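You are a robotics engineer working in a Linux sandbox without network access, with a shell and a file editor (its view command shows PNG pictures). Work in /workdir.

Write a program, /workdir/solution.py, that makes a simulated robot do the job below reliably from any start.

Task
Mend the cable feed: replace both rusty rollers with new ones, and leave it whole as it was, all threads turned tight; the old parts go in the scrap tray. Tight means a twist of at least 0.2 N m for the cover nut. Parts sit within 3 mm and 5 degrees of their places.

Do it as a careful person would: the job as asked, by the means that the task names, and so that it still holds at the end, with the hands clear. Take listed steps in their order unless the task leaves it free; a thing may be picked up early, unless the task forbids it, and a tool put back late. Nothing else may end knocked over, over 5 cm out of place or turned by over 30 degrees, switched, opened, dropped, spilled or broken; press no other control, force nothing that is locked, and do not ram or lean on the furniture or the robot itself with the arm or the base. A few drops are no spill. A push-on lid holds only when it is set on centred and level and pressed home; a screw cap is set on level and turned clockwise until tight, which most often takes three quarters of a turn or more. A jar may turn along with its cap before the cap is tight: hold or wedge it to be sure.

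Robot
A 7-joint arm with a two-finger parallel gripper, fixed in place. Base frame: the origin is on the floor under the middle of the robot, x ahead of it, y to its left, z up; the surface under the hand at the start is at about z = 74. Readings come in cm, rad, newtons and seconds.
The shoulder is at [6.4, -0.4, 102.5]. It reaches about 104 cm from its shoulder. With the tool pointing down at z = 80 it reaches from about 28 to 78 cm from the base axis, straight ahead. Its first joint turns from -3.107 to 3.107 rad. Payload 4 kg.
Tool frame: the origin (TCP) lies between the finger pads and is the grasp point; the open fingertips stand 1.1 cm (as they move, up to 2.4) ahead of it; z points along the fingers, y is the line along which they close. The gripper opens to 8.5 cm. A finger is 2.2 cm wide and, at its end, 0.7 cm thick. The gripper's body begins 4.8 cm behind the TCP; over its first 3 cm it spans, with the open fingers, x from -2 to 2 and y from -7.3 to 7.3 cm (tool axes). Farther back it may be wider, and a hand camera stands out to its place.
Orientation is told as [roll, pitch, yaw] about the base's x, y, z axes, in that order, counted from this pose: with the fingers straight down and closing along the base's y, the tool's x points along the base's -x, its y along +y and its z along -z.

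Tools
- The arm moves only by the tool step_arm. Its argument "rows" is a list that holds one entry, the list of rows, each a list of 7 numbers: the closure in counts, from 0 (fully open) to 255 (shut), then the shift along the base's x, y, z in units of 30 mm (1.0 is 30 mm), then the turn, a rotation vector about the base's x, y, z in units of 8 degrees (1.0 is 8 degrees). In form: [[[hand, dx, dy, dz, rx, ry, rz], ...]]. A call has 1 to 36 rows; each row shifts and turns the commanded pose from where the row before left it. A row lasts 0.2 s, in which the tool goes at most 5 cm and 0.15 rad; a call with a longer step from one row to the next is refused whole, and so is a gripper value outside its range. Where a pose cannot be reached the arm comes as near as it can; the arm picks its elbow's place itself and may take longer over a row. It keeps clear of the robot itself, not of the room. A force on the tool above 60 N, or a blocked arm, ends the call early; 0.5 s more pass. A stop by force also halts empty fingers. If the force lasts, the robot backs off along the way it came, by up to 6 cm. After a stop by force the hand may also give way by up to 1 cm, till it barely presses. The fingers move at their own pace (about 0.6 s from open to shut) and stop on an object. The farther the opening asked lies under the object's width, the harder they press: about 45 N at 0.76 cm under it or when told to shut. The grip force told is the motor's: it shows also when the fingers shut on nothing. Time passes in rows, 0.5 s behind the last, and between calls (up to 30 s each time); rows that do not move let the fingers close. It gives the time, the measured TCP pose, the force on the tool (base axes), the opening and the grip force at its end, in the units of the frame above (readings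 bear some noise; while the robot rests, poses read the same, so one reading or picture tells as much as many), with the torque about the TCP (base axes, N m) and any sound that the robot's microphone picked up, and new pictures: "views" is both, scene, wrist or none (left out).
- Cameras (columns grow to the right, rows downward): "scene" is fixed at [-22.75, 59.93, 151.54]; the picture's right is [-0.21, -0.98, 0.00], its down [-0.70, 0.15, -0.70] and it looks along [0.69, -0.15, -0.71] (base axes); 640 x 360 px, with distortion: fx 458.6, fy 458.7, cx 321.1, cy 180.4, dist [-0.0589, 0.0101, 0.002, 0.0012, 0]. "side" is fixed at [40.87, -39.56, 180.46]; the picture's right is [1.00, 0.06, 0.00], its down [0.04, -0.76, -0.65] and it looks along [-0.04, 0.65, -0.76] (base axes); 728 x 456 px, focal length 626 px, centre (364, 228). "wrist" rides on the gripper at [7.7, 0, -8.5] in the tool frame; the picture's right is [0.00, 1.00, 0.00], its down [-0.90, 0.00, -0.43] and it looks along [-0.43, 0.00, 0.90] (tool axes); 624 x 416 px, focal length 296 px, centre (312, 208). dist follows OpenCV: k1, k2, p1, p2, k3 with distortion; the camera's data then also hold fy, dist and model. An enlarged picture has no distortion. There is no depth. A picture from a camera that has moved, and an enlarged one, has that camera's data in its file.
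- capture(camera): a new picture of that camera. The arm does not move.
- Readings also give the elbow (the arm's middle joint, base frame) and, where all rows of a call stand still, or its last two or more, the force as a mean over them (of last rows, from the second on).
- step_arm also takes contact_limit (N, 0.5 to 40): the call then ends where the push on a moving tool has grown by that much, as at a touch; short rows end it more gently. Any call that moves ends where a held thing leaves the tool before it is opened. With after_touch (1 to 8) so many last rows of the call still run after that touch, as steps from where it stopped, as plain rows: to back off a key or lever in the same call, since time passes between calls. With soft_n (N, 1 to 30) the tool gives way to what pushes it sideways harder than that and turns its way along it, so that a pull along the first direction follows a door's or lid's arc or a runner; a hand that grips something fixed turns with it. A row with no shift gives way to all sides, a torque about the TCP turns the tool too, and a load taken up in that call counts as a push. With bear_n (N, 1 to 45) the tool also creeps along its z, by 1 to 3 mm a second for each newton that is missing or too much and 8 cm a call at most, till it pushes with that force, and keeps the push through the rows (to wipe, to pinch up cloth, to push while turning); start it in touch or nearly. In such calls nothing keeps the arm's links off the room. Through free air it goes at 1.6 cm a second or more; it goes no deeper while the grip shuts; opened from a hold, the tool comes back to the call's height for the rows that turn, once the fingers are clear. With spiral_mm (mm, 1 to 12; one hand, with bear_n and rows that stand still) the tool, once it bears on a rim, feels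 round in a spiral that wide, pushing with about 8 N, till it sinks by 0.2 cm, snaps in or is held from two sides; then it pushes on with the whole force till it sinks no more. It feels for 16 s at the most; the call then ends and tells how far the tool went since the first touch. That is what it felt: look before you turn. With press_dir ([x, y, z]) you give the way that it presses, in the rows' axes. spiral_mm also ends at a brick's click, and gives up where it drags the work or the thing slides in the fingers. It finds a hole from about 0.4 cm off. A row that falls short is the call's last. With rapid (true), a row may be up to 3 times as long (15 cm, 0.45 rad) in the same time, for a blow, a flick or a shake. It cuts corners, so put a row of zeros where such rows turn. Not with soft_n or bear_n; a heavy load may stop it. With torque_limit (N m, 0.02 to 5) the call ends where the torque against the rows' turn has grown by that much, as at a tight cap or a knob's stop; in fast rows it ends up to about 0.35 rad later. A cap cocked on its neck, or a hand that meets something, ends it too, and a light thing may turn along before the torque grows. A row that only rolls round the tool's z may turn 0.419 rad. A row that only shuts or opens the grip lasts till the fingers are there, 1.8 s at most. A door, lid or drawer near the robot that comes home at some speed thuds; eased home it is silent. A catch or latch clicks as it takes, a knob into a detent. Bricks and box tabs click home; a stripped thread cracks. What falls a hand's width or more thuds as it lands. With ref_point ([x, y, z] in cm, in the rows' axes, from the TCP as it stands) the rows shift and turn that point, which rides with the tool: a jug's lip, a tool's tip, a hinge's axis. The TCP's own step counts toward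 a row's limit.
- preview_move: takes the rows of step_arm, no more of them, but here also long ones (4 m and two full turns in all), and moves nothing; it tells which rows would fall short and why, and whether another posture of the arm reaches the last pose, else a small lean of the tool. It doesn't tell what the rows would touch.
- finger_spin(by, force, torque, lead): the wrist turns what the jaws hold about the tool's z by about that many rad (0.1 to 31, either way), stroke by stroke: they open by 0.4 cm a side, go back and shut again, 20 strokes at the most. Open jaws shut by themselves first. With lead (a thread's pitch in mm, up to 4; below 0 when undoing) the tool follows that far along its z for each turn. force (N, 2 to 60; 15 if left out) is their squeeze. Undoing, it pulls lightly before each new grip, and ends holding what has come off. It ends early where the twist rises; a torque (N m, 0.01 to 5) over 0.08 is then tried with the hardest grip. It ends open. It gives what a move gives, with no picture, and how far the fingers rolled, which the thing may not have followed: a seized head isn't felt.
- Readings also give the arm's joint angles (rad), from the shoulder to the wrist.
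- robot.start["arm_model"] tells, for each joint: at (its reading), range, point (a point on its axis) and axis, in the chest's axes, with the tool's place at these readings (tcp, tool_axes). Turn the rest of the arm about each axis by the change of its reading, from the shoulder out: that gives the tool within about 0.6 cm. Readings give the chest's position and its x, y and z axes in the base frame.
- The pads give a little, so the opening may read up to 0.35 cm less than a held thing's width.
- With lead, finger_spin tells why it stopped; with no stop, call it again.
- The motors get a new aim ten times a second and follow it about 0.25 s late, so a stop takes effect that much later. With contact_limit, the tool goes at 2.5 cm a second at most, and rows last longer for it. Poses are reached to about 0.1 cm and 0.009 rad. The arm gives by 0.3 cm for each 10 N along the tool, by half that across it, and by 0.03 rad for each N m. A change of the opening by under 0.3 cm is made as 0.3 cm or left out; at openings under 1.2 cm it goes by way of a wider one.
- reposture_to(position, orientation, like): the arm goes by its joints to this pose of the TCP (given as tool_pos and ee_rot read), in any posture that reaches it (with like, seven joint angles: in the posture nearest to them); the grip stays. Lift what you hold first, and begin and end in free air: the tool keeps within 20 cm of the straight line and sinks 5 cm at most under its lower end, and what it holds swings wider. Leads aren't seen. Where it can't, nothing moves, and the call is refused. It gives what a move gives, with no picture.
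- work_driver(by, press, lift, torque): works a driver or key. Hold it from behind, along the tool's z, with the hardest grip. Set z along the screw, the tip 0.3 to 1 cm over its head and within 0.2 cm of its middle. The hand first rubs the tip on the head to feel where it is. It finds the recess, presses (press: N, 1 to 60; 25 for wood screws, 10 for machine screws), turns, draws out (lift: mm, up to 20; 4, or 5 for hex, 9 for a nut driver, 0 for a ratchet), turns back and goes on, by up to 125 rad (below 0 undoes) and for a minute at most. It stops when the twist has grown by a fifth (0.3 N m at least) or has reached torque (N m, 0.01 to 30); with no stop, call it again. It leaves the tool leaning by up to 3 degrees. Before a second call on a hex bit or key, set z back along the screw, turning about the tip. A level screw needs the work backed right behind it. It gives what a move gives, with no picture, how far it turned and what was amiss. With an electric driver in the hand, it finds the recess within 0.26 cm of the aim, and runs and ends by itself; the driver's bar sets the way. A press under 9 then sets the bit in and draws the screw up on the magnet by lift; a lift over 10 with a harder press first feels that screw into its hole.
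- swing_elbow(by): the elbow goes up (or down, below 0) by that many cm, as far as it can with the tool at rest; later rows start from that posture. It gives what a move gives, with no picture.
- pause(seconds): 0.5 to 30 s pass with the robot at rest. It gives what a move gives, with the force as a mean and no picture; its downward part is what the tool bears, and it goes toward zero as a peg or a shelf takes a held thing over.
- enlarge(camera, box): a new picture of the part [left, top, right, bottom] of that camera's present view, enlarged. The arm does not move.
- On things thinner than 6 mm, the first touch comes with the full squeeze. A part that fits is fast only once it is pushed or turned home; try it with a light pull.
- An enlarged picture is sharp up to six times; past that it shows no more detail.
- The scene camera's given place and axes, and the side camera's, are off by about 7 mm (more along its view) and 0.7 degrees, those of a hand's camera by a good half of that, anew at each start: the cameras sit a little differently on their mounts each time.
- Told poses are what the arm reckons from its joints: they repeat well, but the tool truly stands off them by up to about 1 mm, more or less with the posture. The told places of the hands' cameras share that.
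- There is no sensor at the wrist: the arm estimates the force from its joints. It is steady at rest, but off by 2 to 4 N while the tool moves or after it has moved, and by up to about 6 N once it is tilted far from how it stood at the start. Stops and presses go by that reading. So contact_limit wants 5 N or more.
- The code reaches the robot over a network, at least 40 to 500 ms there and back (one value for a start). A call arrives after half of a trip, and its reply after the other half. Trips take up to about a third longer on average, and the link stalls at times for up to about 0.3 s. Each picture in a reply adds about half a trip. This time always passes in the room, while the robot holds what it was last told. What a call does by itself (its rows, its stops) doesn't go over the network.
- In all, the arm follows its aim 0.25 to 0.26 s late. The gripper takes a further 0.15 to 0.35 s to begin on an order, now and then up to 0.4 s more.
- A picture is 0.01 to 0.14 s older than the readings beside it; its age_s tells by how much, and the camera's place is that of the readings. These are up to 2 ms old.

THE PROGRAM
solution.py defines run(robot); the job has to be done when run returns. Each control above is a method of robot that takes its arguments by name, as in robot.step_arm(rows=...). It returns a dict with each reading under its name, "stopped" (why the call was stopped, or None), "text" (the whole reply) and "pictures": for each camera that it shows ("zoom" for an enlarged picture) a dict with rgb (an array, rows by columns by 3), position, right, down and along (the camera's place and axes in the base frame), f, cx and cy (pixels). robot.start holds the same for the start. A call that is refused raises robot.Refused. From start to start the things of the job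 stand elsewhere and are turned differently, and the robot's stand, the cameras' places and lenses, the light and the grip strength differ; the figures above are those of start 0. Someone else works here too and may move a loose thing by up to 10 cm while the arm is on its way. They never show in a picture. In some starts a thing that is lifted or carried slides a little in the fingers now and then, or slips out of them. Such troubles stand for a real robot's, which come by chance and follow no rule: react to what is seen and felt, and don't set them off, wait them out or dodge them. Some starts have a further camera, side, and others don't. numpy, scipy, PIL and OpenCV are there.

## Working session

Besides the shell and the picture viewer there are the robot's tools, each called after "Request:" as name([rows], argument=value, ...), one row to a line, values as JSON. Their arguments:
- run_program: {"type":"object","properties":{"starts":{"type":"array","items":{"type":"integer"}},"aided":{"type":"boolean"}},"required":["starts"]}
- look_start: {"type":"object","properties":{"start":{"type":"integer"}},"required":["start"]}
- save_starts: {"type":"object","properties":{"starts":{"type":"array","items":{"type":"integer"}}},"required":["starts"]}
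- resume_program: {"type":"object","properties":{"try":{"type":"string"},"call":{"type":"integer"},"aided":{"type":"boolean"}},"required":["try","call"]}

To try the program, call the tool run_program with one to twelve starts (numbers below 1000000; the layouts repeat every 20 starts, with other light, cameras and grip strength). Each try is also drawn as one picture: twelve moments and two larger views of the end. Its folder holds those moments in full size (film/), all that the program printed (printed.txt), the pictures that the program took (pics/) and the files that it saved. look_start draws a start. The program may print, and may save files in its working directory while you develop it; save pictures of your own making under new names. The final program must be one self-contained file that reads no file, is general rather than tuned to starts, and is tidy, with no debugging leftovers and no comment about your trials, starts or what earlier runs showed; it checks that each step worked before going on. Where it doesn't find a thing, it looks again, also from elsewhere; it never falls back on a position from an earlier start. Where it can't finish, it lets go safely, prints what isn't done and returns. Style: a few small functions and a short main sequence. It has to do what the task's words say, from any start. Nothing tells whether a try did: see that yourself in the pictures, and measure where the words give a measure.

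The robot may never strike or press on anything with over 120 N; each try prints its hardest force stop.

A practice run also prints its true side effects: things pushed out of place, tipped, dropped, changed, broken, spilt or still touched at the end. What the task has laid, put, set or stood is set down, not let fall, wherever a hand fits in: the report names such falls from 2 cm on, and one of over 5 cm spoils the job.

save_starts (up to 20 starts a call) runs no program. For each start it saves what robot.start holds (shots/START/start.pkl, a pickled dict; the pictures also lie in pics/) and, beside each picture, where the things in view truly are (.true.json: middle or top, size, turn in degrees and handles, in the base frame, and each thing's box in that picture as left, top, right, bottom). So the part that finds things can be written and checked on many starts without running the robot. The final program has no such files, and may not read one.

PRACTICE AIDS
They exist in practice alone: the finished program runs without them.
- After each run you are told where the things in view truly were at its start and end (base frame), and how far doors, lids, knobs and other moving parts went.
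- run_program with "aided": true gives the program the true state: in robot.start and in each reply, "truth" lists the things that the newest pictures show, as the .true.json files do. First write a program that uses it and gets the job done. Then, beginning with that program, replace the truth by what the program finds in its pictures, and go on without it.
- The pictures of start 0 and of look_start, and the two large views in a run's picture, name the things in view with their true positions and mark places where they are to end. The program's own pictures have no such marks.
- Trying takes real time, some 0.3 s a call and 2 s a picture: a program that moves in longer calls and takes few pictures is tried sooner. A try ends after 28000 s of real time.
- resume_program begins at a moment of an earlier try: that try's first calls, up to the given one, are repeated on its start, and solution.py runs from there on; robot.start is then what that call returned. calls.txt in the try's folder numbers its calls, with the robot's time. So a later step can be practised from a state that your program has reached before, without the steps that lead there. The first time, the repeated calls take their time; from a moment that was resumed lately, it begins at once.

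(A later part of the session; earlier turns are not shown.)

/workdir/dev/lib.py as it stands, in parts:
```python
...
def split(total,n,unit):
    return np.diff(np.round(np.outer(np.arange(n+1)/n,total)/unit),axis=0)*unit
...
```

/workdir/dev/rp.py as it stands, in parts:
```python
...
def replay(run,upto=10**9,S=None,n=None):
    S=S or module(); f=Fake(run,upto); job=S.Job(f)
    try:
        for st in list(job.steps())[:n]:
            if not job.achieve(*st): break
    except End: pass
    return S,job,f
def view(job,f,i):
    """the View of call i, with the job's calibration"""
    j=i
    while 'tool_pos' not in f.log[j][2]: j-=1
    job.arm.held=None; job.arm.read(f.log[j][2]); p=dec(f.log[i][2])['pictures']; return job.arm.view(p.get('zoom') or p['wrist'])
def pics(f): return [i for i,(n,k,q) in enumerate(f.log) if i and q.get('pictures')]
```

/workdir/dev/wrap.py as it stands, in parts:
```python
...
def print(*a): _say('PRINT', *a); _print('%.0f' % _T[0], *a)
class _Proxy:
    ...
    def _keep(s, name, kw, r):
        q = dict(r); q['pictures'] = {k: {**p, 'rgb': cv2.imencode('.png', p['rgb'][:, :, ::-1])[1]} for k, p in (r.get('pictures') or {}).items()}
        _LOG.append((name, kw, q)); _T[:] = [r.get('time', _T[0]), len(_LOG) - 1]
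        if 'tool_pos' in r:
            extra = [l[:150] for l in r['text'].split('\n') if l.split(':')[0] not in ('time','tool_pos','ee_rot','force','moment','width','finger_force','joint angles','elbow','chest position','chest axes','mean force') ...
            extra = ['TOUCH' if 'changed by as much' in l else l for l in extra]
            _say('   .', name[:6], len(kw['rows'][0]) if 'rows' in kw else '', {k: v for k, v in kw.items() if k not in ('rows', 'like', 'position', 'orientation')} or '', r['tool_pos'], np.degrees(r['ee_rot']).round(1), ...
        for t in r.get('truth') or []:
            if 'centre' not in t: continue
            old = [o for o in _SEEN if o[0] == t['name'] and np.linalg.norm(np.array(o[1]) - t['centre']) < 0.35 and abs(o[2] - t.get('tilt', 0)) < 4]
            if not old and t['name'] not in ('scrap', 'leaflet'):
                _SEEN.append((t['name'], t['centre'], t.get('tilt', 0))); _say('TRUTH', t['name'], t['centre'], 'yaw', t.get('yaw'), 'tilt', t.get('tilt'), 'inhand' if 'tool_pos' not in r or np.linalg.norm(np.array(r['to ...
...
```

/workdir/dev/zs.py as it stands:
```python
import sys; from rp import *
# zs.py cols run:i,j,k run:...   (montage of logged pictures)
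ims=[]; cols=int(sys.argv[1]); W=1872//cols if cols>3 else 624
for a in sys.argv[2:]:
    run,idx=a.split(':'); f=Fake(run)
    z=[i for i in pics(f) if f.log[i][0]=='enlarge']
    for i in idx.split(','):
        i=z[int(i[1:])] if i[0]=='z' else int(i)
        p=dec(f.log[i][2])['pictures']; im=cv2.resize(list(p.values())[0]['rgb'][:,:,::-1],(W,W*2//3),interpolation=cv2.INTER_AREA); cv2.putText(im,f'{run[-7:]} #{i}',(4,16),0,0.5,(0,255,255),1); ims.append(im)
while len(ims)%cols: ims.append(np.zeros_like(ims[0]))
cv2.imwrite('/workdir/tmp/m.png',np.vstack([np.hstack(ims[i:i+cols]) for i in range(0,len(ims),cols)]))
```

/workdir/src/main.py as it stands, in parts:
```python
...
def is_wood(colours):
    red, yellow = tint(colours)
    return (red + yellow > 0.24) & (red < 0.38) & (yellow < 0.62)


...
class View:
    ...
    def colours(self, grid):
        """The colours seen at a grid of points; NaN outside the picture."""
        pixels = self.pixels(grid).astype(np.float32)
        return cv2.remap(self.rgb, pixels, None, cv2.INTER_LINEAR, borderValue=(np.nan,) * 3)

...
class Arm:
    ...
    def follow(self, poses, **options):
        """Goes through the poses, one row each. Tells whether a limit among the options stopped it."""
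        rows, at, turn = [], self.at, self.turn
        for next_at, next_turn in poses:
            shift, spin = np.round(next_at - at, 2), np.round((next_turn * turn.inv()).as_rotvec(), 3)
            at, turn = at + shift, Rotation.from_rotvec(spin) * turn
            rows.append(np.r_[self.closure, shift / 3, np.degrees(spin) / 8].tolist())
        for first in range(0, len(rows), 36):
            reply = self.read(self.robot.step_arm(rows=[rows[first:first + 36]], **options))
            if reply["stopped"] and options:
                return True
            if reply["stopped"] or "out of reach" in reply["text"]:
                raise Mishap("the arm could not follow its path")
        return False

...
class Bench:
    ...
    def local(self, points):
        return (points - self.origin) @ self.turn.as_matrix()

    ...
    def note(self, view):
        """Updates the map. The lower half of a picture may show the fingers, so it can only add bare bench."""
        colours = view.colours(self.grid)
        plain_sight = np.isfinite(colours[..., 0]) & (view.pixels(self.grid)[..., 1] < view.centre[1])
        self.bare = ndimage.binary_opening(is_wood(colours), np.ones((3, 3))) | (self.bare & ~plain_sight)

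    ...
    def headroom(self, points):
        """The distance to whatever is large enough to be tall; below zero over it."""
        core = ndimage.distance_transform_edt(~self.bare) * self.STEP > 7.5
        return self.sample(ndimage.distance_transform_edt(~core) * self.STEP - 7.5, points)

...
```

```bash
cd /workdir; cat dev/lg.py; grep -n "OUTCOME\|PRINT\|force\|blocked\|out of reach" runs/018_start5/log.txt | grep -v "stops so far.*\]$" | cut -c1-260 | head -80
```

```text
import sys,re,pickle,numpy as np
run,lo,hi=sys.argv[1],int(sys.argv[2]),int(sys.argv[3]); log=pickle.load(open(f'/workdir/runs/{run}/log.pkl','rb'))
for l in open(f'/workdir/runs/{run}/log.txt'):
    m=re.match(r'\s*[\d.]+ #(\d+)',l)
    if m and lo<=int(m[1])<=hi and 'OUTCOME  found' not in l:
        l=re.sub(r' Mz \S+','',l.rstrip()).replace('array','').replace("{'contact_limit': 7}",'CL').replace("{'views': 'wrist'}",'V')
        j=log[int(m[1])][2].get('joint_angles') or log[int(m[1])][2].get('joint angles')
        print(l[:230], np.degrees(j).round().astype(int).tolist() if len(sys.argv)>4 and '  . ' in l and j else '')
222: 339.1 #144 OUTCOME drop nut [ 9.6  0.8 13. ]
233: 358.5 #153 OUTCOME  found None truth [(array([-14.7,  -2.4,   0.8]), 0), (array([-5.6,  8.9,  1.4]), 90)]
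242: 377.1 #159 OUTCOME  found None truth [(array([-14.7,  -2.4,   0.8]), 0), (array([-5.6,  8.9,  1.4]), 90)]
258: 418.5 #171 OUTCOME  found None truth [(array([-14.7,  -2.4,   0.8]), 0), (array([-5.6,  8.9,  1.4]), 90)]
267: 450.1 #177 OUTCOME  found None truth [(array([-14.7,  -2.4,   0.8]), 0), (array([-5.6,  8.9,  1.4]), 90)]
269: 450.1 #177 PRINT The fallen nut is not to be seen.
271: 452.4 #178 OUTCOME  end [(array([-14.7,  -2.4,   0.8]), 0), (array([-5.6,  8.9,  1.4]), 90)] seen [array([-14.7,  -2.3,   1.5])]
298: 475.1 #193 OUTCOME drop nut [-9.3 -4.7 11. ]
310: 493.3 #203 OUTCOME  found None truth [(array([-32.6, -10.7,   0.8]), 180), (array([-5.6,  8.9,  1.4]), 90)]
319: 517.8 #209 OUTCOME  found None truth [(array([-32.6, -10.7,   0.8]), 180), (array([-5.6,  8.9,  1.4]), 90)]
328: 535.6 #215 OUTCOME  found None truth [(array([-32.6, -10.7,   0.8]), 180), (array([-5.6,  8.9,  1.4]), 90)]
337: 554.5 #221 OUTCOME  found None truth [(array([-32.6, -10.7,   0.8]), 180), (array([-5.6,  8.9,  1.4]), 90)]
339: 554.5 #221 PRINT The fallen nut is not to be seen.
341: 556.6 #222 OUTCOME  end [(array([-32.6, -10.7,   0.8]), 180), (array([-5.6,  8.9,  1.4]), 90)] seen []
357: 569.6 #230 OUTCOME pick failed the nut lies upside down
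376: 613.4 #246 OUTCOME  found (array([-32.6, -10.6,   0.7]), 176) truth [(array([-32.6, -10.7,   0.8]), 180), (array([-5.6,  8.9,  1.4]), 90)]
418: 700.6 #274 OUTCOME  found None truth [(array([-17.4,  -8.1,   1.3]), 90), (array([-5.6,  8.9,  1.4]), 90)]
427: 730.8 #280 OUTCOME  found None truth [(array([-17.4,  -8.1,   1.3]), 90), (array([-5.6,  8.9,  1.4]), 90)]
443: 771.3 #292 OUTCOME  found None truth [(array([-17.4,  -8.1,   1.3]), 90), (array([-5.6,  8.9,  1.4]), 90)]
452: 800.6 #298 OUTCOME  found None truth [(array([-17.4,  -8.1,   1.3]), 90), (array([-5.6,  8.9,  1.4]), 90)]
454: 800.6 #298 PRINT The fallen nut is not to be seen.
456: 802.8 #299 OUTCOME  end [(array([-17.4,  -8.1,   1.3]), 90), (array([-5.6,  8.9,  1.4]), 90)] seen []
477: 841.1 #313    . step_a 2  [76.89, 45.86, 88.46] [   8.5   29.2 -129.9] F [-7.9, -8.7, 5.0] Mz -0.18 w 3.82 0.4 stops so far: 1, the hardest at 83 N stopped in row 2: the force on the tool passed its limit at 83 N (the readings are from after the stop); th
478: 841.1 #313 OUTCOME pick failed the arm could not follow its path
481: 843.8 #315 PRINT While letting go: the arm could not follow its path
486: 849.4 #319 OUTCOME  end [(array([-17.4,  -8.1,   1.3]), 90), (array([-5.6,  8.9,  1.4]), 90)] seen []
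498: 862.9 #327 PRINT take off the cover: the cover slipped out of the fingers
632: 993.1 #410 OUTCOME drop new roller [ 1.8 -5.1 11. ]
650:1041.8 #425 OUTCOME  found (array([ 3.6, -7. ,  1.4]), 162) truth [(array([-0.1,  2.1,  4.3]), 0), (array([-11. ,   3.7,   0.9]), 0), (array([ 3.6, -7. ,  1.4]), 160)]
693:1135.7 #454 OUTCOME  found (array([ 13.4, -11.6,   0.9]), 176) truth [(array([-0.1,  2.1,  4.3]), 0), (array([-11. ,   3.7,   0.9]), 0), (array([ 3.6, -7. ,  1.4]), 160)]
696:1151.6 #455 OUTCOME  end [(array([-0.1,  2.1,  4.3]), 0), (array([-11. ,   3.7,   0.9]), 0), (array([ 3.6, -7. ,  1.4]), 160)] seen [array([-11. ,   3.8,   1.7]), array([ 13.4, -11.6,   1.7])]
723:1176.8 #470 OUTCOME drop new roller [-7.9 -3.9 11. ]
741:1229.3 #485 OUTCOME  found (array([-10.8, -10.6,   0.9]), 169) truth [(array([-0.1,  2.1,  4.3]), 0), (array([-11. ,   3.7,   0.9]), 0), (array([-10.9, -10.6,   0.9]), 180)]
744:1245.3 #486 OUTCOME  end [(array([-0.1,  2.1,  4.3]), 0), (array([-11. ,   3.7,   0.9]), 0), (array([-10.9, -10.6,   0.9]), 180)] seen [array([-11. ,   3.8,   1.7]), array([-10.8, -10.6,   1.7])]
769:1269.5 #500 OUTCOME drop new roller [-4.4 -5.8 11.5]
788:1321.3 #516 OUTCOME  found (array([ -5.4, -10.9,   1.4]), 21) truth [(array([-0.1,  2.1,  4.3]), 0), (array([-11. ,   3.7,   0.9]), 0), (array([ -5.5, -11. ,   1.5]), 157)]
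832:1413.0 #546 OUTCOME  found (array([-12.1, -11.4,   0.9]), 172) truth [(array([-0.1,  2.1,  4.3]), 0), (array([-11. ,   3.7,   0.9]), 0), (array([-12.3, -11.5,   0.9]), 180)]
835:1427.5 #547 OUTCOME  end [(array([-0.1,  2.1,  4.3]), 0), (array([-11. ,   3.7,   0.9]), 0), (array([-12.3, -11.5,   0.9]), 180)] seen [array([-11. ,   3.8,   1.7]), array([-12.1, -11.4,   1.7])]
862:1452.2 #561 OUTCOME drop new roller [ 3.2 -5.6 13. ]
879:1502.6 #575 OUTCOME  found (array([  1.5, -11.9,   1.4]), 164) truth [(array([-0.1,  2.1,  4.3]), 0), (array([-11. ,   3.7,   0.9]), 0), (array([15.5, -8. ,  1.7]), 90)]
903:1544.2 #589 OUTCOME  mishap something is in the way of the new roller
940:1610.0 #615 OUTCOME  found (array([-14.3,  -2.6,   1.3]), 165) truth [(array([-0.1,  2.1,  4.3]), 0), (array([-11. ,   3.7,   0.9]), 0), (array([15.5, -8. ,  1.7]), 90)]
948:1639.5 #621 OUTCOME  mishap the new roller slipped out of the fingers
967:1691.3 #637 OUTCOME  found (array([-14.2,  -2.5,   1.2]), 163) truth [(array([-0.1,  2.1,  4.3]), 0), (array([-11. ,   3.7,   0.9]), 0), (array([15.5, -8. ,  1.7]), 90)]
1010:1787.4 #667 OUTCOME  found (array([-22.6,  -3.8,   1.3]), 10) truth [(array([-11. ,   3.7,   0.9]), 0), (array([15.5, -8. ,  1.7]), 90)]
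1032:1831.7 #681 OUTCOME  mishap something is in the way of the new roller
1069:1900.2 #707 OUTCOME  found (array([-34.7, -11.7,   1.3]), 165) truth [(array([-11. ,   3.7,   0.9]), 0), (array([15.5, -8. ,  1.7]), 90)]
1086:1936.2 #718    . step_a 3  [17.82, 63.69, 78.55] [   0.4  -15.9 -100.9] F [4.3, 0.2, 2.9] Mz 0.13 w 2.96 42.2 out of reach, approached as far as the arm can: row 3 (row 3: joint 4 at its end (1 is at the shoulder); short by 0.7 cm and 0.052 rad) stops so 
1088:1936.2 #718 OUTCOME  mishap the arm could not follow its path
1097:1944.2 #723    . step_a 3  [32.15, 60.53, 78.32] [   0.5  -13.7 -113.3] F [2.7, -1.0, 4.3] Mz 0.22 w 2.96 41.9 out of reach, approached as far as the arm can: row 3 (row 3: joint 4 at its end (1 is at the shoulder); short by 0.3 cm and 0.035 rad) stops so
1099:1944.2 #723 PRINT While letting go: the arm could not follow its path
1115:1954.7 #731 PRINT While letting go: something is in the way of the new roller
1152:2020.6 #757 OUTCOME  found (array([-21.2,  -3.2,   1.2]), 170) truth [(array([-0.1,  2.1,  4.3]), 0), (array([-11. ,   3.7,   0.9]), 0), (array([15.5, -8. ,  1.7]), 90)]
1195:2112.4 #787 OUTCOME  found (array([-28.8,  -5.8,   1.3]), 14) truth [(array([-11. ,   3.7,   0.9]), 0), (array([15.5, -8. ,  1.7]), 90)]
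1236:2211.6 #817 OUTCOME  found (array([-36.3,  -8.1,   1.4]), 156) truth [(array([-11. ,   3.7,   0.9]), 0), (array([15.5, -8. ,  1.7]), 90)]
1251:2251.6 #828    . step_a 4  [17.5, 66.17, 80.5] [ -0.1 -10.9 -99.6] F [1.6, -0.7, -2.2] Mz 0.05 w 2.96 42.0 out of reach, approached as far as the arm can: row 2 (row 2: joint 4 at its end (1 is at the shoulder); short by 0.3 cm and 0.035 rad) stops so far
1253:2251.6 #828 OUTCOME  mishap the arm could not follow its path
1255:2252.4 #829 OUTCOME  end [(array([-11. ,   3.7,   0.9]), 0), (array([15.5, -8. ,  1.7]), 90)] seen [array([-11. ,   3.8,   1.7])]
```

```bash
cd /workdir; python3 dev/lg.py 018_start5 299 335 j | cut -c1-300; cd dev; python3 zs.py 3 018_start5:301,303,305,307,309,311
```

```text
 802.8 #299    . step_a 1 V [66.1, 23.61, 89.97] [ -0.3   0.1 -48.7] F [0.9, 0.7, 0.2] w 3.43 0.0 [22, 54, 1, 48, -1, 79, 111]
 802.8 #299 OUTCOME  end [(([-17.4,  -8.1,   1.3]), 90), (([-5.6,  8.9,  1.4]), 90)] seen [] 
 804.0 #300    . step_a 1  [66.1, 23.61, 89.97] [ -0.3   0.1 -48.7] F [0.6, 0.5, 0.2] w 4.06 0.1 [22, 54, 1, 48, -1, 79, 111]
 807.0 #301    . step_a 12  [54.76, 40.75, 101.97] [   0.5   -0.1 -134.8] F [0.6, -0.2, -1.0] w 4.06 0.1 [45, 50, 19, 34, -14, 97, 10]
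 807.9 #302    . step_a 1 V [54.78, 40.71, 101.93] [   0.4   -0.1 -134.6] F [1.2, 0.5, -1.5] w 4.06 0.1 [45, 50, 19, 34, -14, 97, 11]
 807.9 #302 spot nut [56.24 42.06 75.43] 45 -> () 
 812.1 #303    . step_a 13  [42.14, 53.3, 101.83] [ -0.1   0.3 134.6] F [1.0, 0.1, 0.0] w 4.06 0.1 [64, 53, 33, 30, -26, 100, -93]
 812.9 #304    . step_a 1 V [42.11, 53.31, 101.89] [ -0.1   0.2 134.7] F [0.7, -0.8, -0.6] w 4.06 0.1 [64, 53, 33, 30, -26, 100, -93]
 812.9 #304 spot nut [56.24 42.06 75.43] 45 -> ([64.34 68.46 75.43]) 
 819.5 #305    . step_a 25  [67.5, 28.01, 101.94] [  5.   -1.8 -45.5] F [0.4, 0.2, -1.0] w 4.06 0.1 [25, 53, 4, 28, -4, 94, 111]
 820.4 #306    . step_a 1 V [67.5, 27.98, 101.96] [  5.   -1.9 -45.7] F [0.6, 0.3, -0.8] w 4.06 0.0 [25, 53, 4, 28, -3, 94, 111]
 820.4 #306 spot nut [56.24 42.06 75.43] 45 -> ([75.94 43.16 75.43]) 
 820.4 #306 clear_yaw [75.94 43.16 75.43] -> -298.32 
 829.0 #307    . step_a 34  [65.6, 32.65, 86.95] [ 0.  -0.2 61.8] F [1.4, 0.1, -0.4] w 4.06 0.0 [39, 63, 37, 39, -32, 84, -135]
 830.5 #308    . step_a 4  [75.85, 43.2, 86.92] [-12.  -19.6  63.8] F [-1.0, -1.4, -1.0] w 4.06 0.1 [39, 69, 36, 29, -37, 64, -140]
 831.3 #309    . step_a 1 V [75.87, 43.25, 86.92] [-12.  -19.8  63.8] F [-0.6, -1.1, -0.6] w 4.1 0.0 [39, 68, 36, 30, -37, 64, -140]
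 831.3 #309 spot nut [75.94 43.16 75.43] 12 -> ([77.24 45.76 75.43],[70.14 53.06 75.43]) 
 831.3 #309 clear_yaw [77.24 45.76 75.43] -> -132.29 
 831.3 #309 standing_pose nut [77.24 45.76 75.43] -132.29 -> ([77.16 45.76 75.43],-132.29) 
 833.3 #310    . step_a 4  [65.37, 32.87, 86.86] [ 0.1 -0.5 64. ] F [1.6, -0.5, -1.2] w 4.06 0.1 [39, 63, 37, 40, -33, 84, -132]
 838.3 #311    . step_a 22  [64.82, 33.41, 87.0] [  -0.2    0.5 -132. ] F [2.5, 0.8, -0.8] w 4.06 0.0 [32, 60, 10, 40, -9, 80, 22]
 840.0 #312    . step_a 5  [76.79, 46.0, 88.45] [   7.3   27.5 -130.5] F [-16.1, -7.5, 13.6] w 4.29 6.0 [35, 66, 9, 30, -11, 55, 18]
 841.1 #313    . step_a 2  [76.89, 45.86, 88.46] [   8.5   29.2 -129.9] F [-7.9, -8.7, 5.0] w 3.82 0.4 stops so far: 1, the hardest at 83 N stopped in row 2: the force on the tool passed its limit at 83 N (the readings are from af [35, 64, 9, 36, -10, 50, 19]
 841.1 #313 OUTCOME pick failed the arm could not follow its path 
 842.8 #314    . step_a 1  [76.92, 45.92, 88.58] [   8.1   29.1 -130.2] F [-7.8, -7.0, 6.2] w 3.63 2.5 stops so far: 1, the hardest at 83 N [35, 65, 8, 35, -10, 51, 19]
 843.8 #315    . step_a 4  [76.92, 46.19, 94.73] [   9.9   31.9 -128. ] F [-1.5, -1.2, -1.9] w 3.86 0.0 stops so far: 1, the hardest at 83 N stopped in row 3: the held thing left the tool; the commanded pose is now the measured on [35, 60, 8, 36, -9, 52, 20]
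 843.8 #315 PRINT While letting go: the arm could not follow its path 
 844.6 #316    . step_a 1  [76.92, 46.19, 94.73] [   9.9   32.  -128. ] F [-2.1, -1.3, -1.7] w 3.86 0.0 stops so far: 1, the hardest at 83 N [35, 60, 8, 36, -9, 51, 20]
 845.7 #317    . step_a 2  [76.86, 46.14, 101.96] [  13.7   34.2 -123.6] F [0.1, -1.3, -2.1] w 3.86 0.1 stops so far: 1, the hardest at 83 N [35, 56, 8, 34, -8, 55, 22]
 848.6 #318    . repost   [57.51, 35.14, 101.99] [   0.1    0.1 -145.7] F [0.8, -0.1, -0.4] w 3.86 0.1 stops so far: 1, the hardest at 83 N [37, 47, 10, 39, -7, 94, 3]
 849.4 #319    . step_a 1 V [57.54, 35.14, 101.96] [   0.1    0.  -145.7] F [1.3, 0.2, -0.2] w 3.86 0.1 stops so far: 1, the hardest at 83 N [37, 47, 10, 39, -7, 94, 3]
 849.4 #319 OUTCOME  end [(([-17.4,  -8.1,   1.3]), 90), (([-5.6,  8.9,  1.4]), 90)] seen [] 
 851.3 #320    . step_a 5  [56.19, 42.1, 86.9] [  -0.1    0.  -135.1] F [1.1, 0.1, -2.4] w 3.86 0.1 stops so far: 1, the hardest at 83 N [43, 56, 9, 48, -8, 76, 9]
 852.4 #321    . step_a 1  [56.23, 42.0, 86.91] [  -0.3    0.1 -135.1] F [1.1, 0.3, -0.5] w 4.41 0.0 stops so far: 1, the hardest at 83 N [43, 56, 9, 48, -8, 76, 9]
 854.6 #322    . step_a 8 CL [56.21, 42.11, 84.98] [   0.1   -0.3 -135.1] F [1.3, 0.6, -0.2] w 4.41 0.0 stops so far: 1, the hardest at 83 N [43, 58, 9, 49, -8, 74, 9]
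 857.1 #323    . step_a 9 CL [56.21, 42.03, 82.75] [   0.1    0.1 -135.1] F [0.1, 0.7, -1.6] w 4.41 0.1 stops so far: 1, the hardest at 83 N [43, 58, 8, 52, -8, 70, 9]
 859.0 #324    . step_a 1  [56.23, 42.03, 82.79] [   0.1    0.1 -135.1] F [0.5, 0.6, -0.7] w 3.0 41.8 stops so far: 1, the hardest at 83 N [43, 58, 8, 52, -8, 70, 9]
 861.3 #325    . step_a 8 {'contact_limit': 12} [56.24, 42.01, 85.94] [   0.1    0.1 -135.1] F [0.4, -0.4, -2.9] w 3.0 42.1 stops so far: 1, the hardest at 83 N [43, 57, 8, 49, -7, 74, 9]
 861.3 #325 TRUTH feed cover [56.2, 42.1, 84.0] yaw -45.0 tilt 0 inhand 
 861.3 #325 parking cover [56.24 42.01 85.94] -> [50.24 33.66 76.93] 
 862.2 #326    . step_a 1  [56.24, 42.03, 86.94] [   0.1    0.2 -135.1] F [0.2, -0.4, -0.9] w 2.81 2.3 stops so far: 1, the hardest at 83 N [43, 56, 8, 49, -7, 75, 8]
 862.2 #326 TRUTH feed cover [56.3, 42.2, 81.2] yaw -46.0 tilt 4 
 862.9 #327    . step_a 5  [56.02, 41.6, 86.87] [   0.1    0.1 -135.1] F [1.0, -0.9, -2.2] w 0.0 33.4 stops so far: 1, the hardest at 83 N stopped in row 1: the held thing left the tool; the commanded pose is now the measured one [43, 56, 8, 50, -7, 74, 9]
 862.9 #327 PRINT take off the cover: the cover slipped out of the fingers 
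 864.1 #328    . step_a 1  [56.01, 41.61, 86.91] [   0.1    0.1 -135.1] F [1.1, -1.2, -2.3] w 3.39 0.0 stops so far: 1, the hardest at 83 N [43, 56, 8, 50, -7, 74, 9]
 865.6 #329    . step_a 4  [55.94, 41.62, 101.84] [   0.2    0.8 -135.1] F [2.9, 0.7, -1.1] w 3.39 0.1 stops so far: 1, the hardest at 83 N [42, 53, 8, 29, -6, 98, 7]
 867.2 #330    . repost   [53.46, 39.18, 101.95] [   0.2    0.  -140.3] F [1.1, -0.3, -1.3] w 3.39 0.0 stops so far: 1, the hardest at 83 N [46, 46, 20, 43, -14, 93, 7]
 868.7 #331    . step_a 4  [56.19, 42.14, 86.94] [  -0.2   -0.1 -135.2] F [-0.2, -1.3, -0.6] w 3.39 0.1 stops so far: 1, the hardest at 83 N [46, 57, 16, 48, -14, 77, 12]
 869.5 #332    . step_a 1 V [56.21, 42.08, 86.93] [  -0.1   -0.1 -135.3] F [0.6, -0.6, -0.9] w 3.39 0.1 stops so far: 1, the hardest at 83 N [46, 57, 16, 48, -14, 76, 12]
 869.5 #332 spot cover [56.24 42.06 82.33] 0.25 -> ([56.24 42.18 82.33]) 
 870.5 #333    . step_a 1  [56.21, 42.08, 86.93] [  -0.1   -0.1 -135.3] F [0.6, -0.9, -0.9] w 3.39 0.0 stops so far: 1, the hardest at 83 N [46, 57, 16, 48, -14, 76, 12]
 871.8 #334    . step_a 1  [56.28, 42.06, 86.91] [  -0.1    0.  -134.9] F [2.0, -1.2, -1.2] w 4.41 0.0 stops so far: 1, the hardest at 83 N [45, 57, 16, 48, -14, 76, 12]
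 874.0 #335    . step_a 8 CL [56.17, 42.05, 84.95] [  -0.1   -0.1 -134.9] F [0.7, -0.2, -0.8] w 4.41 0.0 stops so far: 1, the hardest at 83 N [46, 58, 16, 50, -14, 74, 12]Traceback (most recent call last):
  File "/workdir/dev/zs.py", line 9, in <module>
    p=dec(f.log[i][2])['pictures']; im=cv2.resize(list(p.values())[0]['rgb'][:,:,::-1],(W,W*2//3),interpolation=cv2.INTER_AREA); cv2.putText(im,f'{run[-7:]} #{i}',(4,16),0,0.5,(0,255,255),1); ims.append(im)
                                                  ~~~~~~~~~~~~~~~~^^^
IndexError: list index out of range
```

```bash
cd /workdir/dev; python3 zs.py 3 018_start5:302,304,306,309,275,274
```

```text
Traceback (most recent call last):
  File "/workdir/dev/zs.py", line 9, in <module>
    p=dec(f.log[i][2])['pictures']; im=cv2.resize(list(p.values())[0]['rgb'][:,:,::-1],(W,W*2//3),interpolation=cv2.INTER_AREA); cv2.putText(im,f'{run[-7:]} #{i}',(4,16),0,0.5,(0,255,255),1); ims.append(im)
                                                  ~~~~~~~~~~~~~~~~^^^
IndexError: list index out of range
```

```bash
cd /workdir/dev; python3 lg.py 018_start5 246 280 | grep " V \|lying\|TRUTH" | cut -c1-200; python3 zs.py 3 018_start5:302,304,306,309
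```

```text
 613.4 #246    . step_a 1 V [25.75, 57.67, 86.89] [-0.3 -0.1  0.9] F [2.3, -0.4, -0.7] w 4.13 0.1 
 613.4 #246 lying_pose nut [24.26 56.13 74.53] [27.26 59.13 83.33] -> ([25.75 57.66 74.65],[ 0.04  0.06 -1.  ],0.57) 
 644.3 #252 TRUTH cover nut [25.7, 57.7, 76.4] yaw -137.0 tilt 180 inhand 
 645.6 #253 TRUTH cover nut [25.8, 58.1, 79.6] yaw -138.0 tilt 165 inhand 
 648.2 #254 TRUTH cover nut [39.1, 49.3, 79.6] yaw 148.0 tilt 165 inhand 
 650.7 #255 TRUTH cover nut [38.7, 49.3, 77.3] yaw 111.0 tilt 105 inhand 
 651.6 #256 TRUTH cover nut [38.5, 49.2, 76.3] yaw 111.0 tilt 105 inhand 
 653.4 #257 TRUTH cover nut [38.5, 49.3, 75.7] yaw 111.0 tilt 105 inhand 
 656.0 #259 TRUTH cover nut [38.2, 48.8, 75.2] yaw 87.0 tilt 90 inhand 
 668.1 #264    . step_a 1 V [38.63, 49.33, 89.95] [  0.   -0.2 126.6] F [0.9, -0.6, -1.2] w 3.43 0.1 
 672.8 #266    . step_a 1 V [38.61, 49.24, 89.93] [   0.1    0.  -123.6] F [0.1, -0.2, -1.3] w 3.43 0.0 
 677.4 #268    . step_a 1 V [38.65, 49.24, 89.96] [  0.    0.2 -13.8] F [2.0, -0.2, -0.7] w 3.43 0.1 
 677.4 #268 lying_pose nut [26.64 37.26 74.53] [50.64 61.26 83.33] -> ([38.48 48.75 75.45],[ 0.04 -0.08 -1.  ],0.21) 
 691.3 #270    . step_a 1 V [38.47, 48.79, 86.89] [ -0.3   0.  126.5] F [0.6, -0.1, 0.1] w 3.43 0.1 
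 695.9 #272    . step_a 1 V [38.46, 48.73, 86.99] [   0.3   -0.1 -123.4] F [1.4, -0.4, 0.4] w 3.43 0.2 
 700.6 #274    . step_a 1 V [38.5, 48.73, 86.85] [  0.    0.1 -13.8] F [2.4, 0.4, -0.9] w 3.43 0.0 
 700.6 #274 lying_pose nut [36.98 47.25 74.53] [39.98 50.25 83.33] -> ([38.26 48.77 75.18],[ 0.99 -0.06  0.09],0.23) 
 721.5 #276    . step_a 1 V [51.99, 37.78, 89.93] [ -0.3   0.  109.5] F [1.2, 0.7, -1.2] w 3.43 0.1 
 726.2 #278    . step_a 1 V [51.93, 37.91, 89.92] [   0.3    0.  -140.7] F [0.9, -0.6, -1.1] w 3.43 0.1 
 730.8 #280    . step_a 1 V [52.02, 37.76, 89.98] [  0.1  -0.1 -30.6] F [1.3, -0.2, -1.9] w 3.43 0.1 
 730.8 #280 lying_pose nut [39.98 25.82 74.53] [63.98 49.82 83.33] -> (None,None,0) 
```

View /workdir/tmp/m.png

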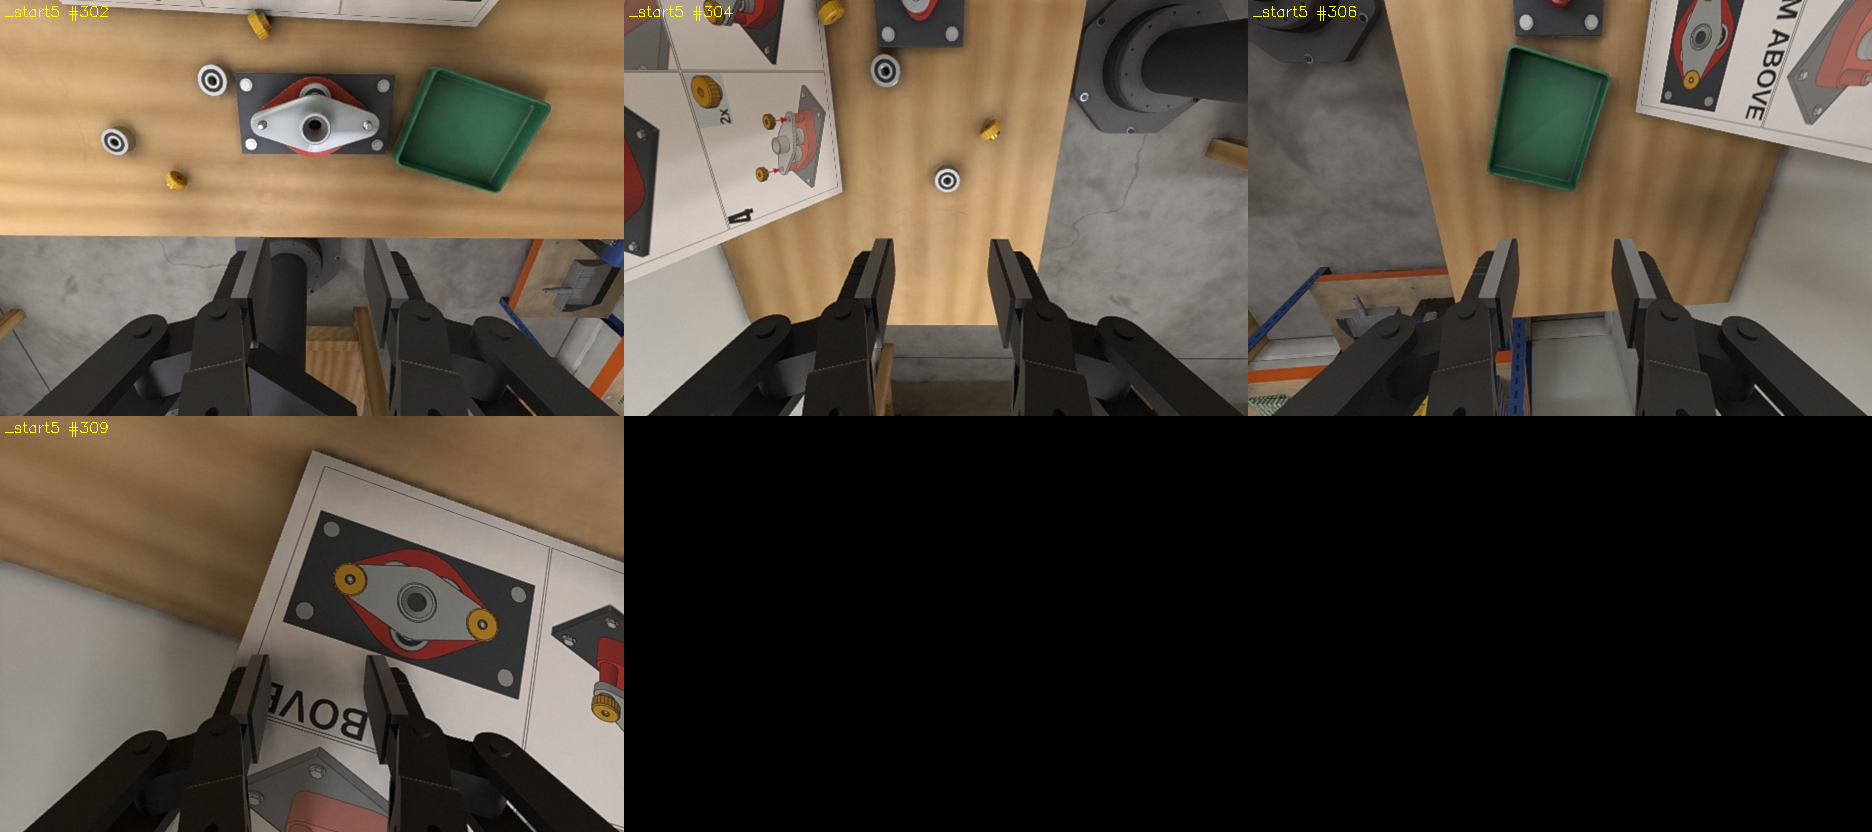

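```bash
cd /workdir/dev; cat > t20.py <<'E'
from rp import *
import sys
run=sys.argv[1]; hi=int(sys.argv[2])
S,job,f=replay(run,n=2)
b=job.bench; ims=[]
idx=[i for i in pics(f) if f.i<i<=hi and f.log[i][0]=='step_arm' and f.log[i][2]['finger_force']<5]
for i in idx:
    v=view(job,f,i); b.note(v)
    if i in map(int,sys.argv[3].split(',')):
        c=np.nan_to_num(v.colours(b.grid)); h=b.headroom(b.grid)
        m=np.dstack([b.bare*255,(h>0)*160,b.bare*0]).astype(float)
        w=S.is_wood(v.rgb)
        ims.append(np.hstack([cv2.resize(np.hstack([c,m])[::-1],(832,416),interpolation=cv2.INTER_NEAREST),v.rgb*(1-.6*w[...,None])]))
cv2.imwrite('/workdir/tmp/m.png',np.vstack(ims)[:,:,::-1].astype(np.uint8))
E
python3 t20.py 018_start5 310 304,306,309
```

```text
(no output)
```

View /workdir/tmp/m.png

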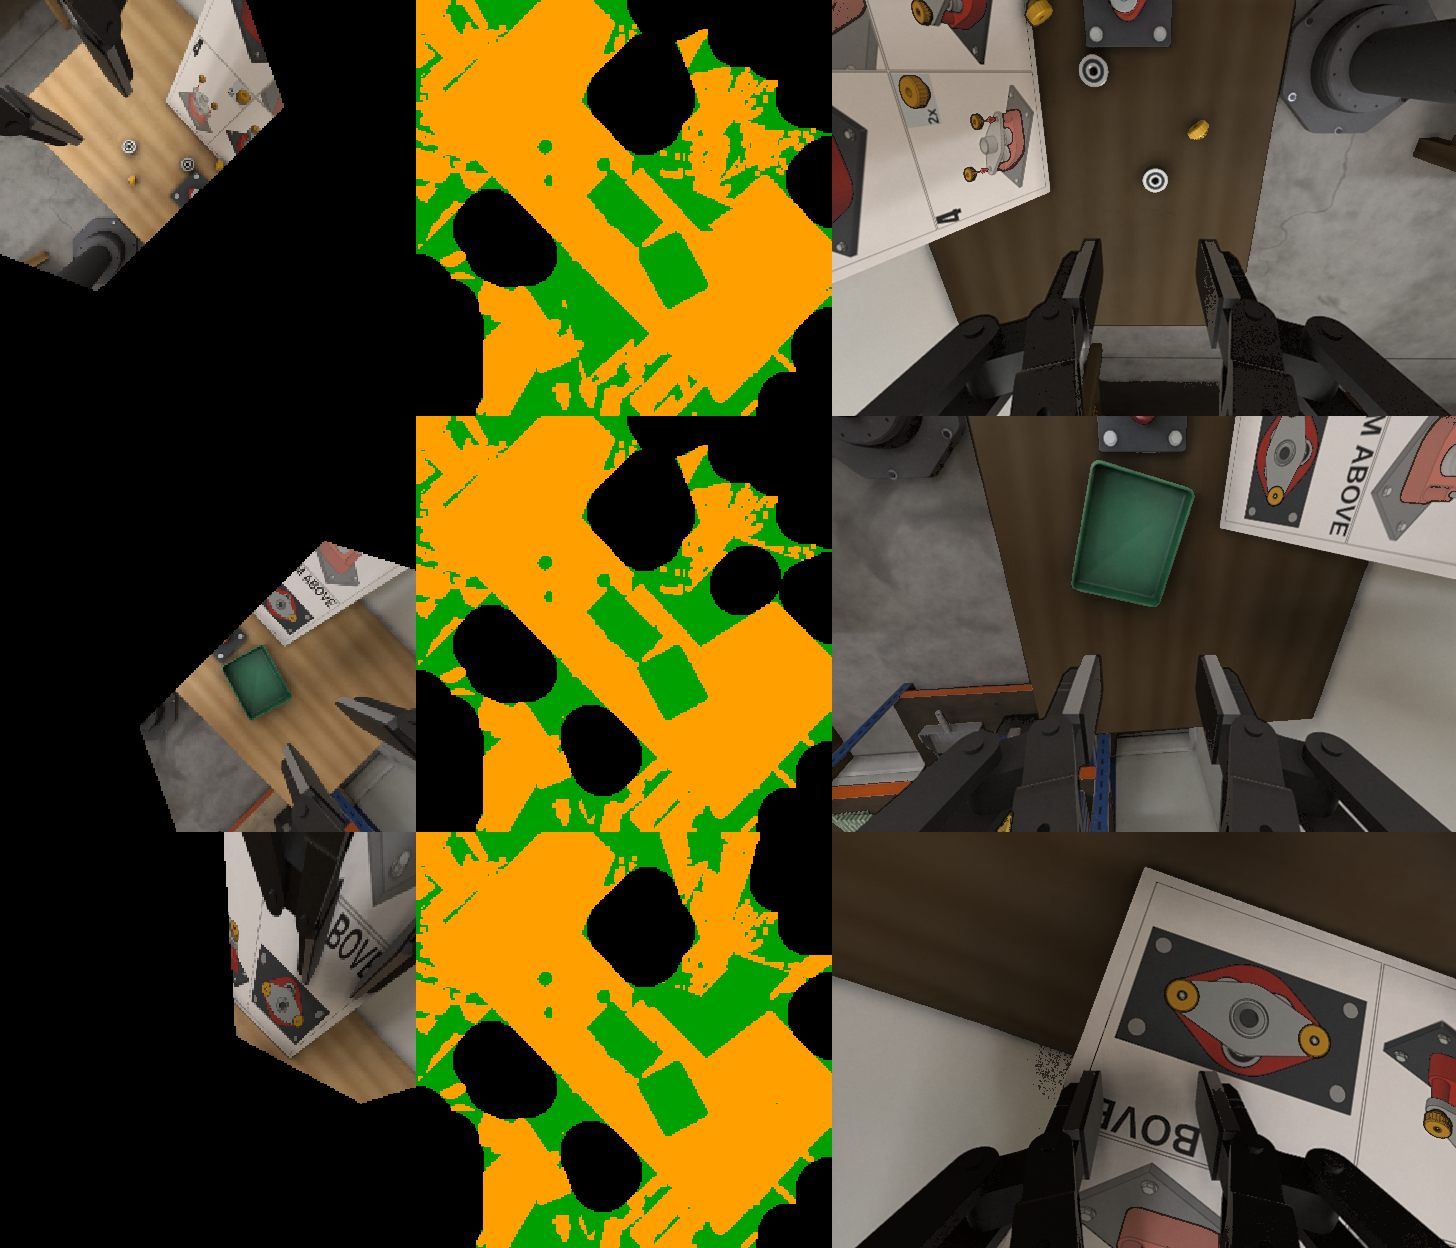

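```bash
cd /workdir/dev; cat > t21.py <<'E'
from rp import *
import sys
run=sys.argv[1]; hi=int(sys.argv[2])
S,job,f=replay(run,n=2)
b=job.bench; ims=[]
L=b.local(b.grid); zone=(L[...,1]>16)&(L[...,1]<35)&(abs(L[...,0]+3)<12)
def m():
    h=b.headroom(b.grid); return cv2.resize(np.dstack([b.bare*255,(h>0)*160,zone*200]).astype(np.float32)[::-1],(416,416),interpolation=cv2.INTER_NEAREST)
ims.append(np.hstack([m(),np.zeros((416,624,3))]))
idx=[i for i in pics(f) if f.i<i<=hi and f.log[i][0]=='step_arm' and f.log[i][2]['finger_force']<5]
for i in idx:
    v=view(job,f,i); old=b.bare.copy(); b.note(v); n=(b.bare&~old&zone).sum()
    if n>60:
        print(i,n,b.local(job.arm.at).round(1))
        w=S.is_wood(v.rgb); ims.append(np.hstack([m(),np.where(w[...,None],v.rgb*[0.3,0.3,1]+[0,0,90],v.rgb).clip(0,255)]))
ims=ims[:6]
while len(ims)%2: ims.append(ims[0]*0)
cv2.imwrite('/workdir/tmp/m.png',np.vstack([np.hstack(ims[i:i+2]) for i in range(0,len(ims),2)])[:,:,::-1].astype(np.uint8))
E
python3 t21.py 018_start5 310
```

```text
25 551 [-5.2 -0.  13.1]
78 279 [ 5.2  0.1 13. ]
149 923 [ 9.6  0.7 15.9]
173 333 [20.  -5.9 16. ]
205 189 [ 0. -6. 16.]
217 115 [20.  -6.1 16. ]
294 91 [20. -6. 16.]
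```

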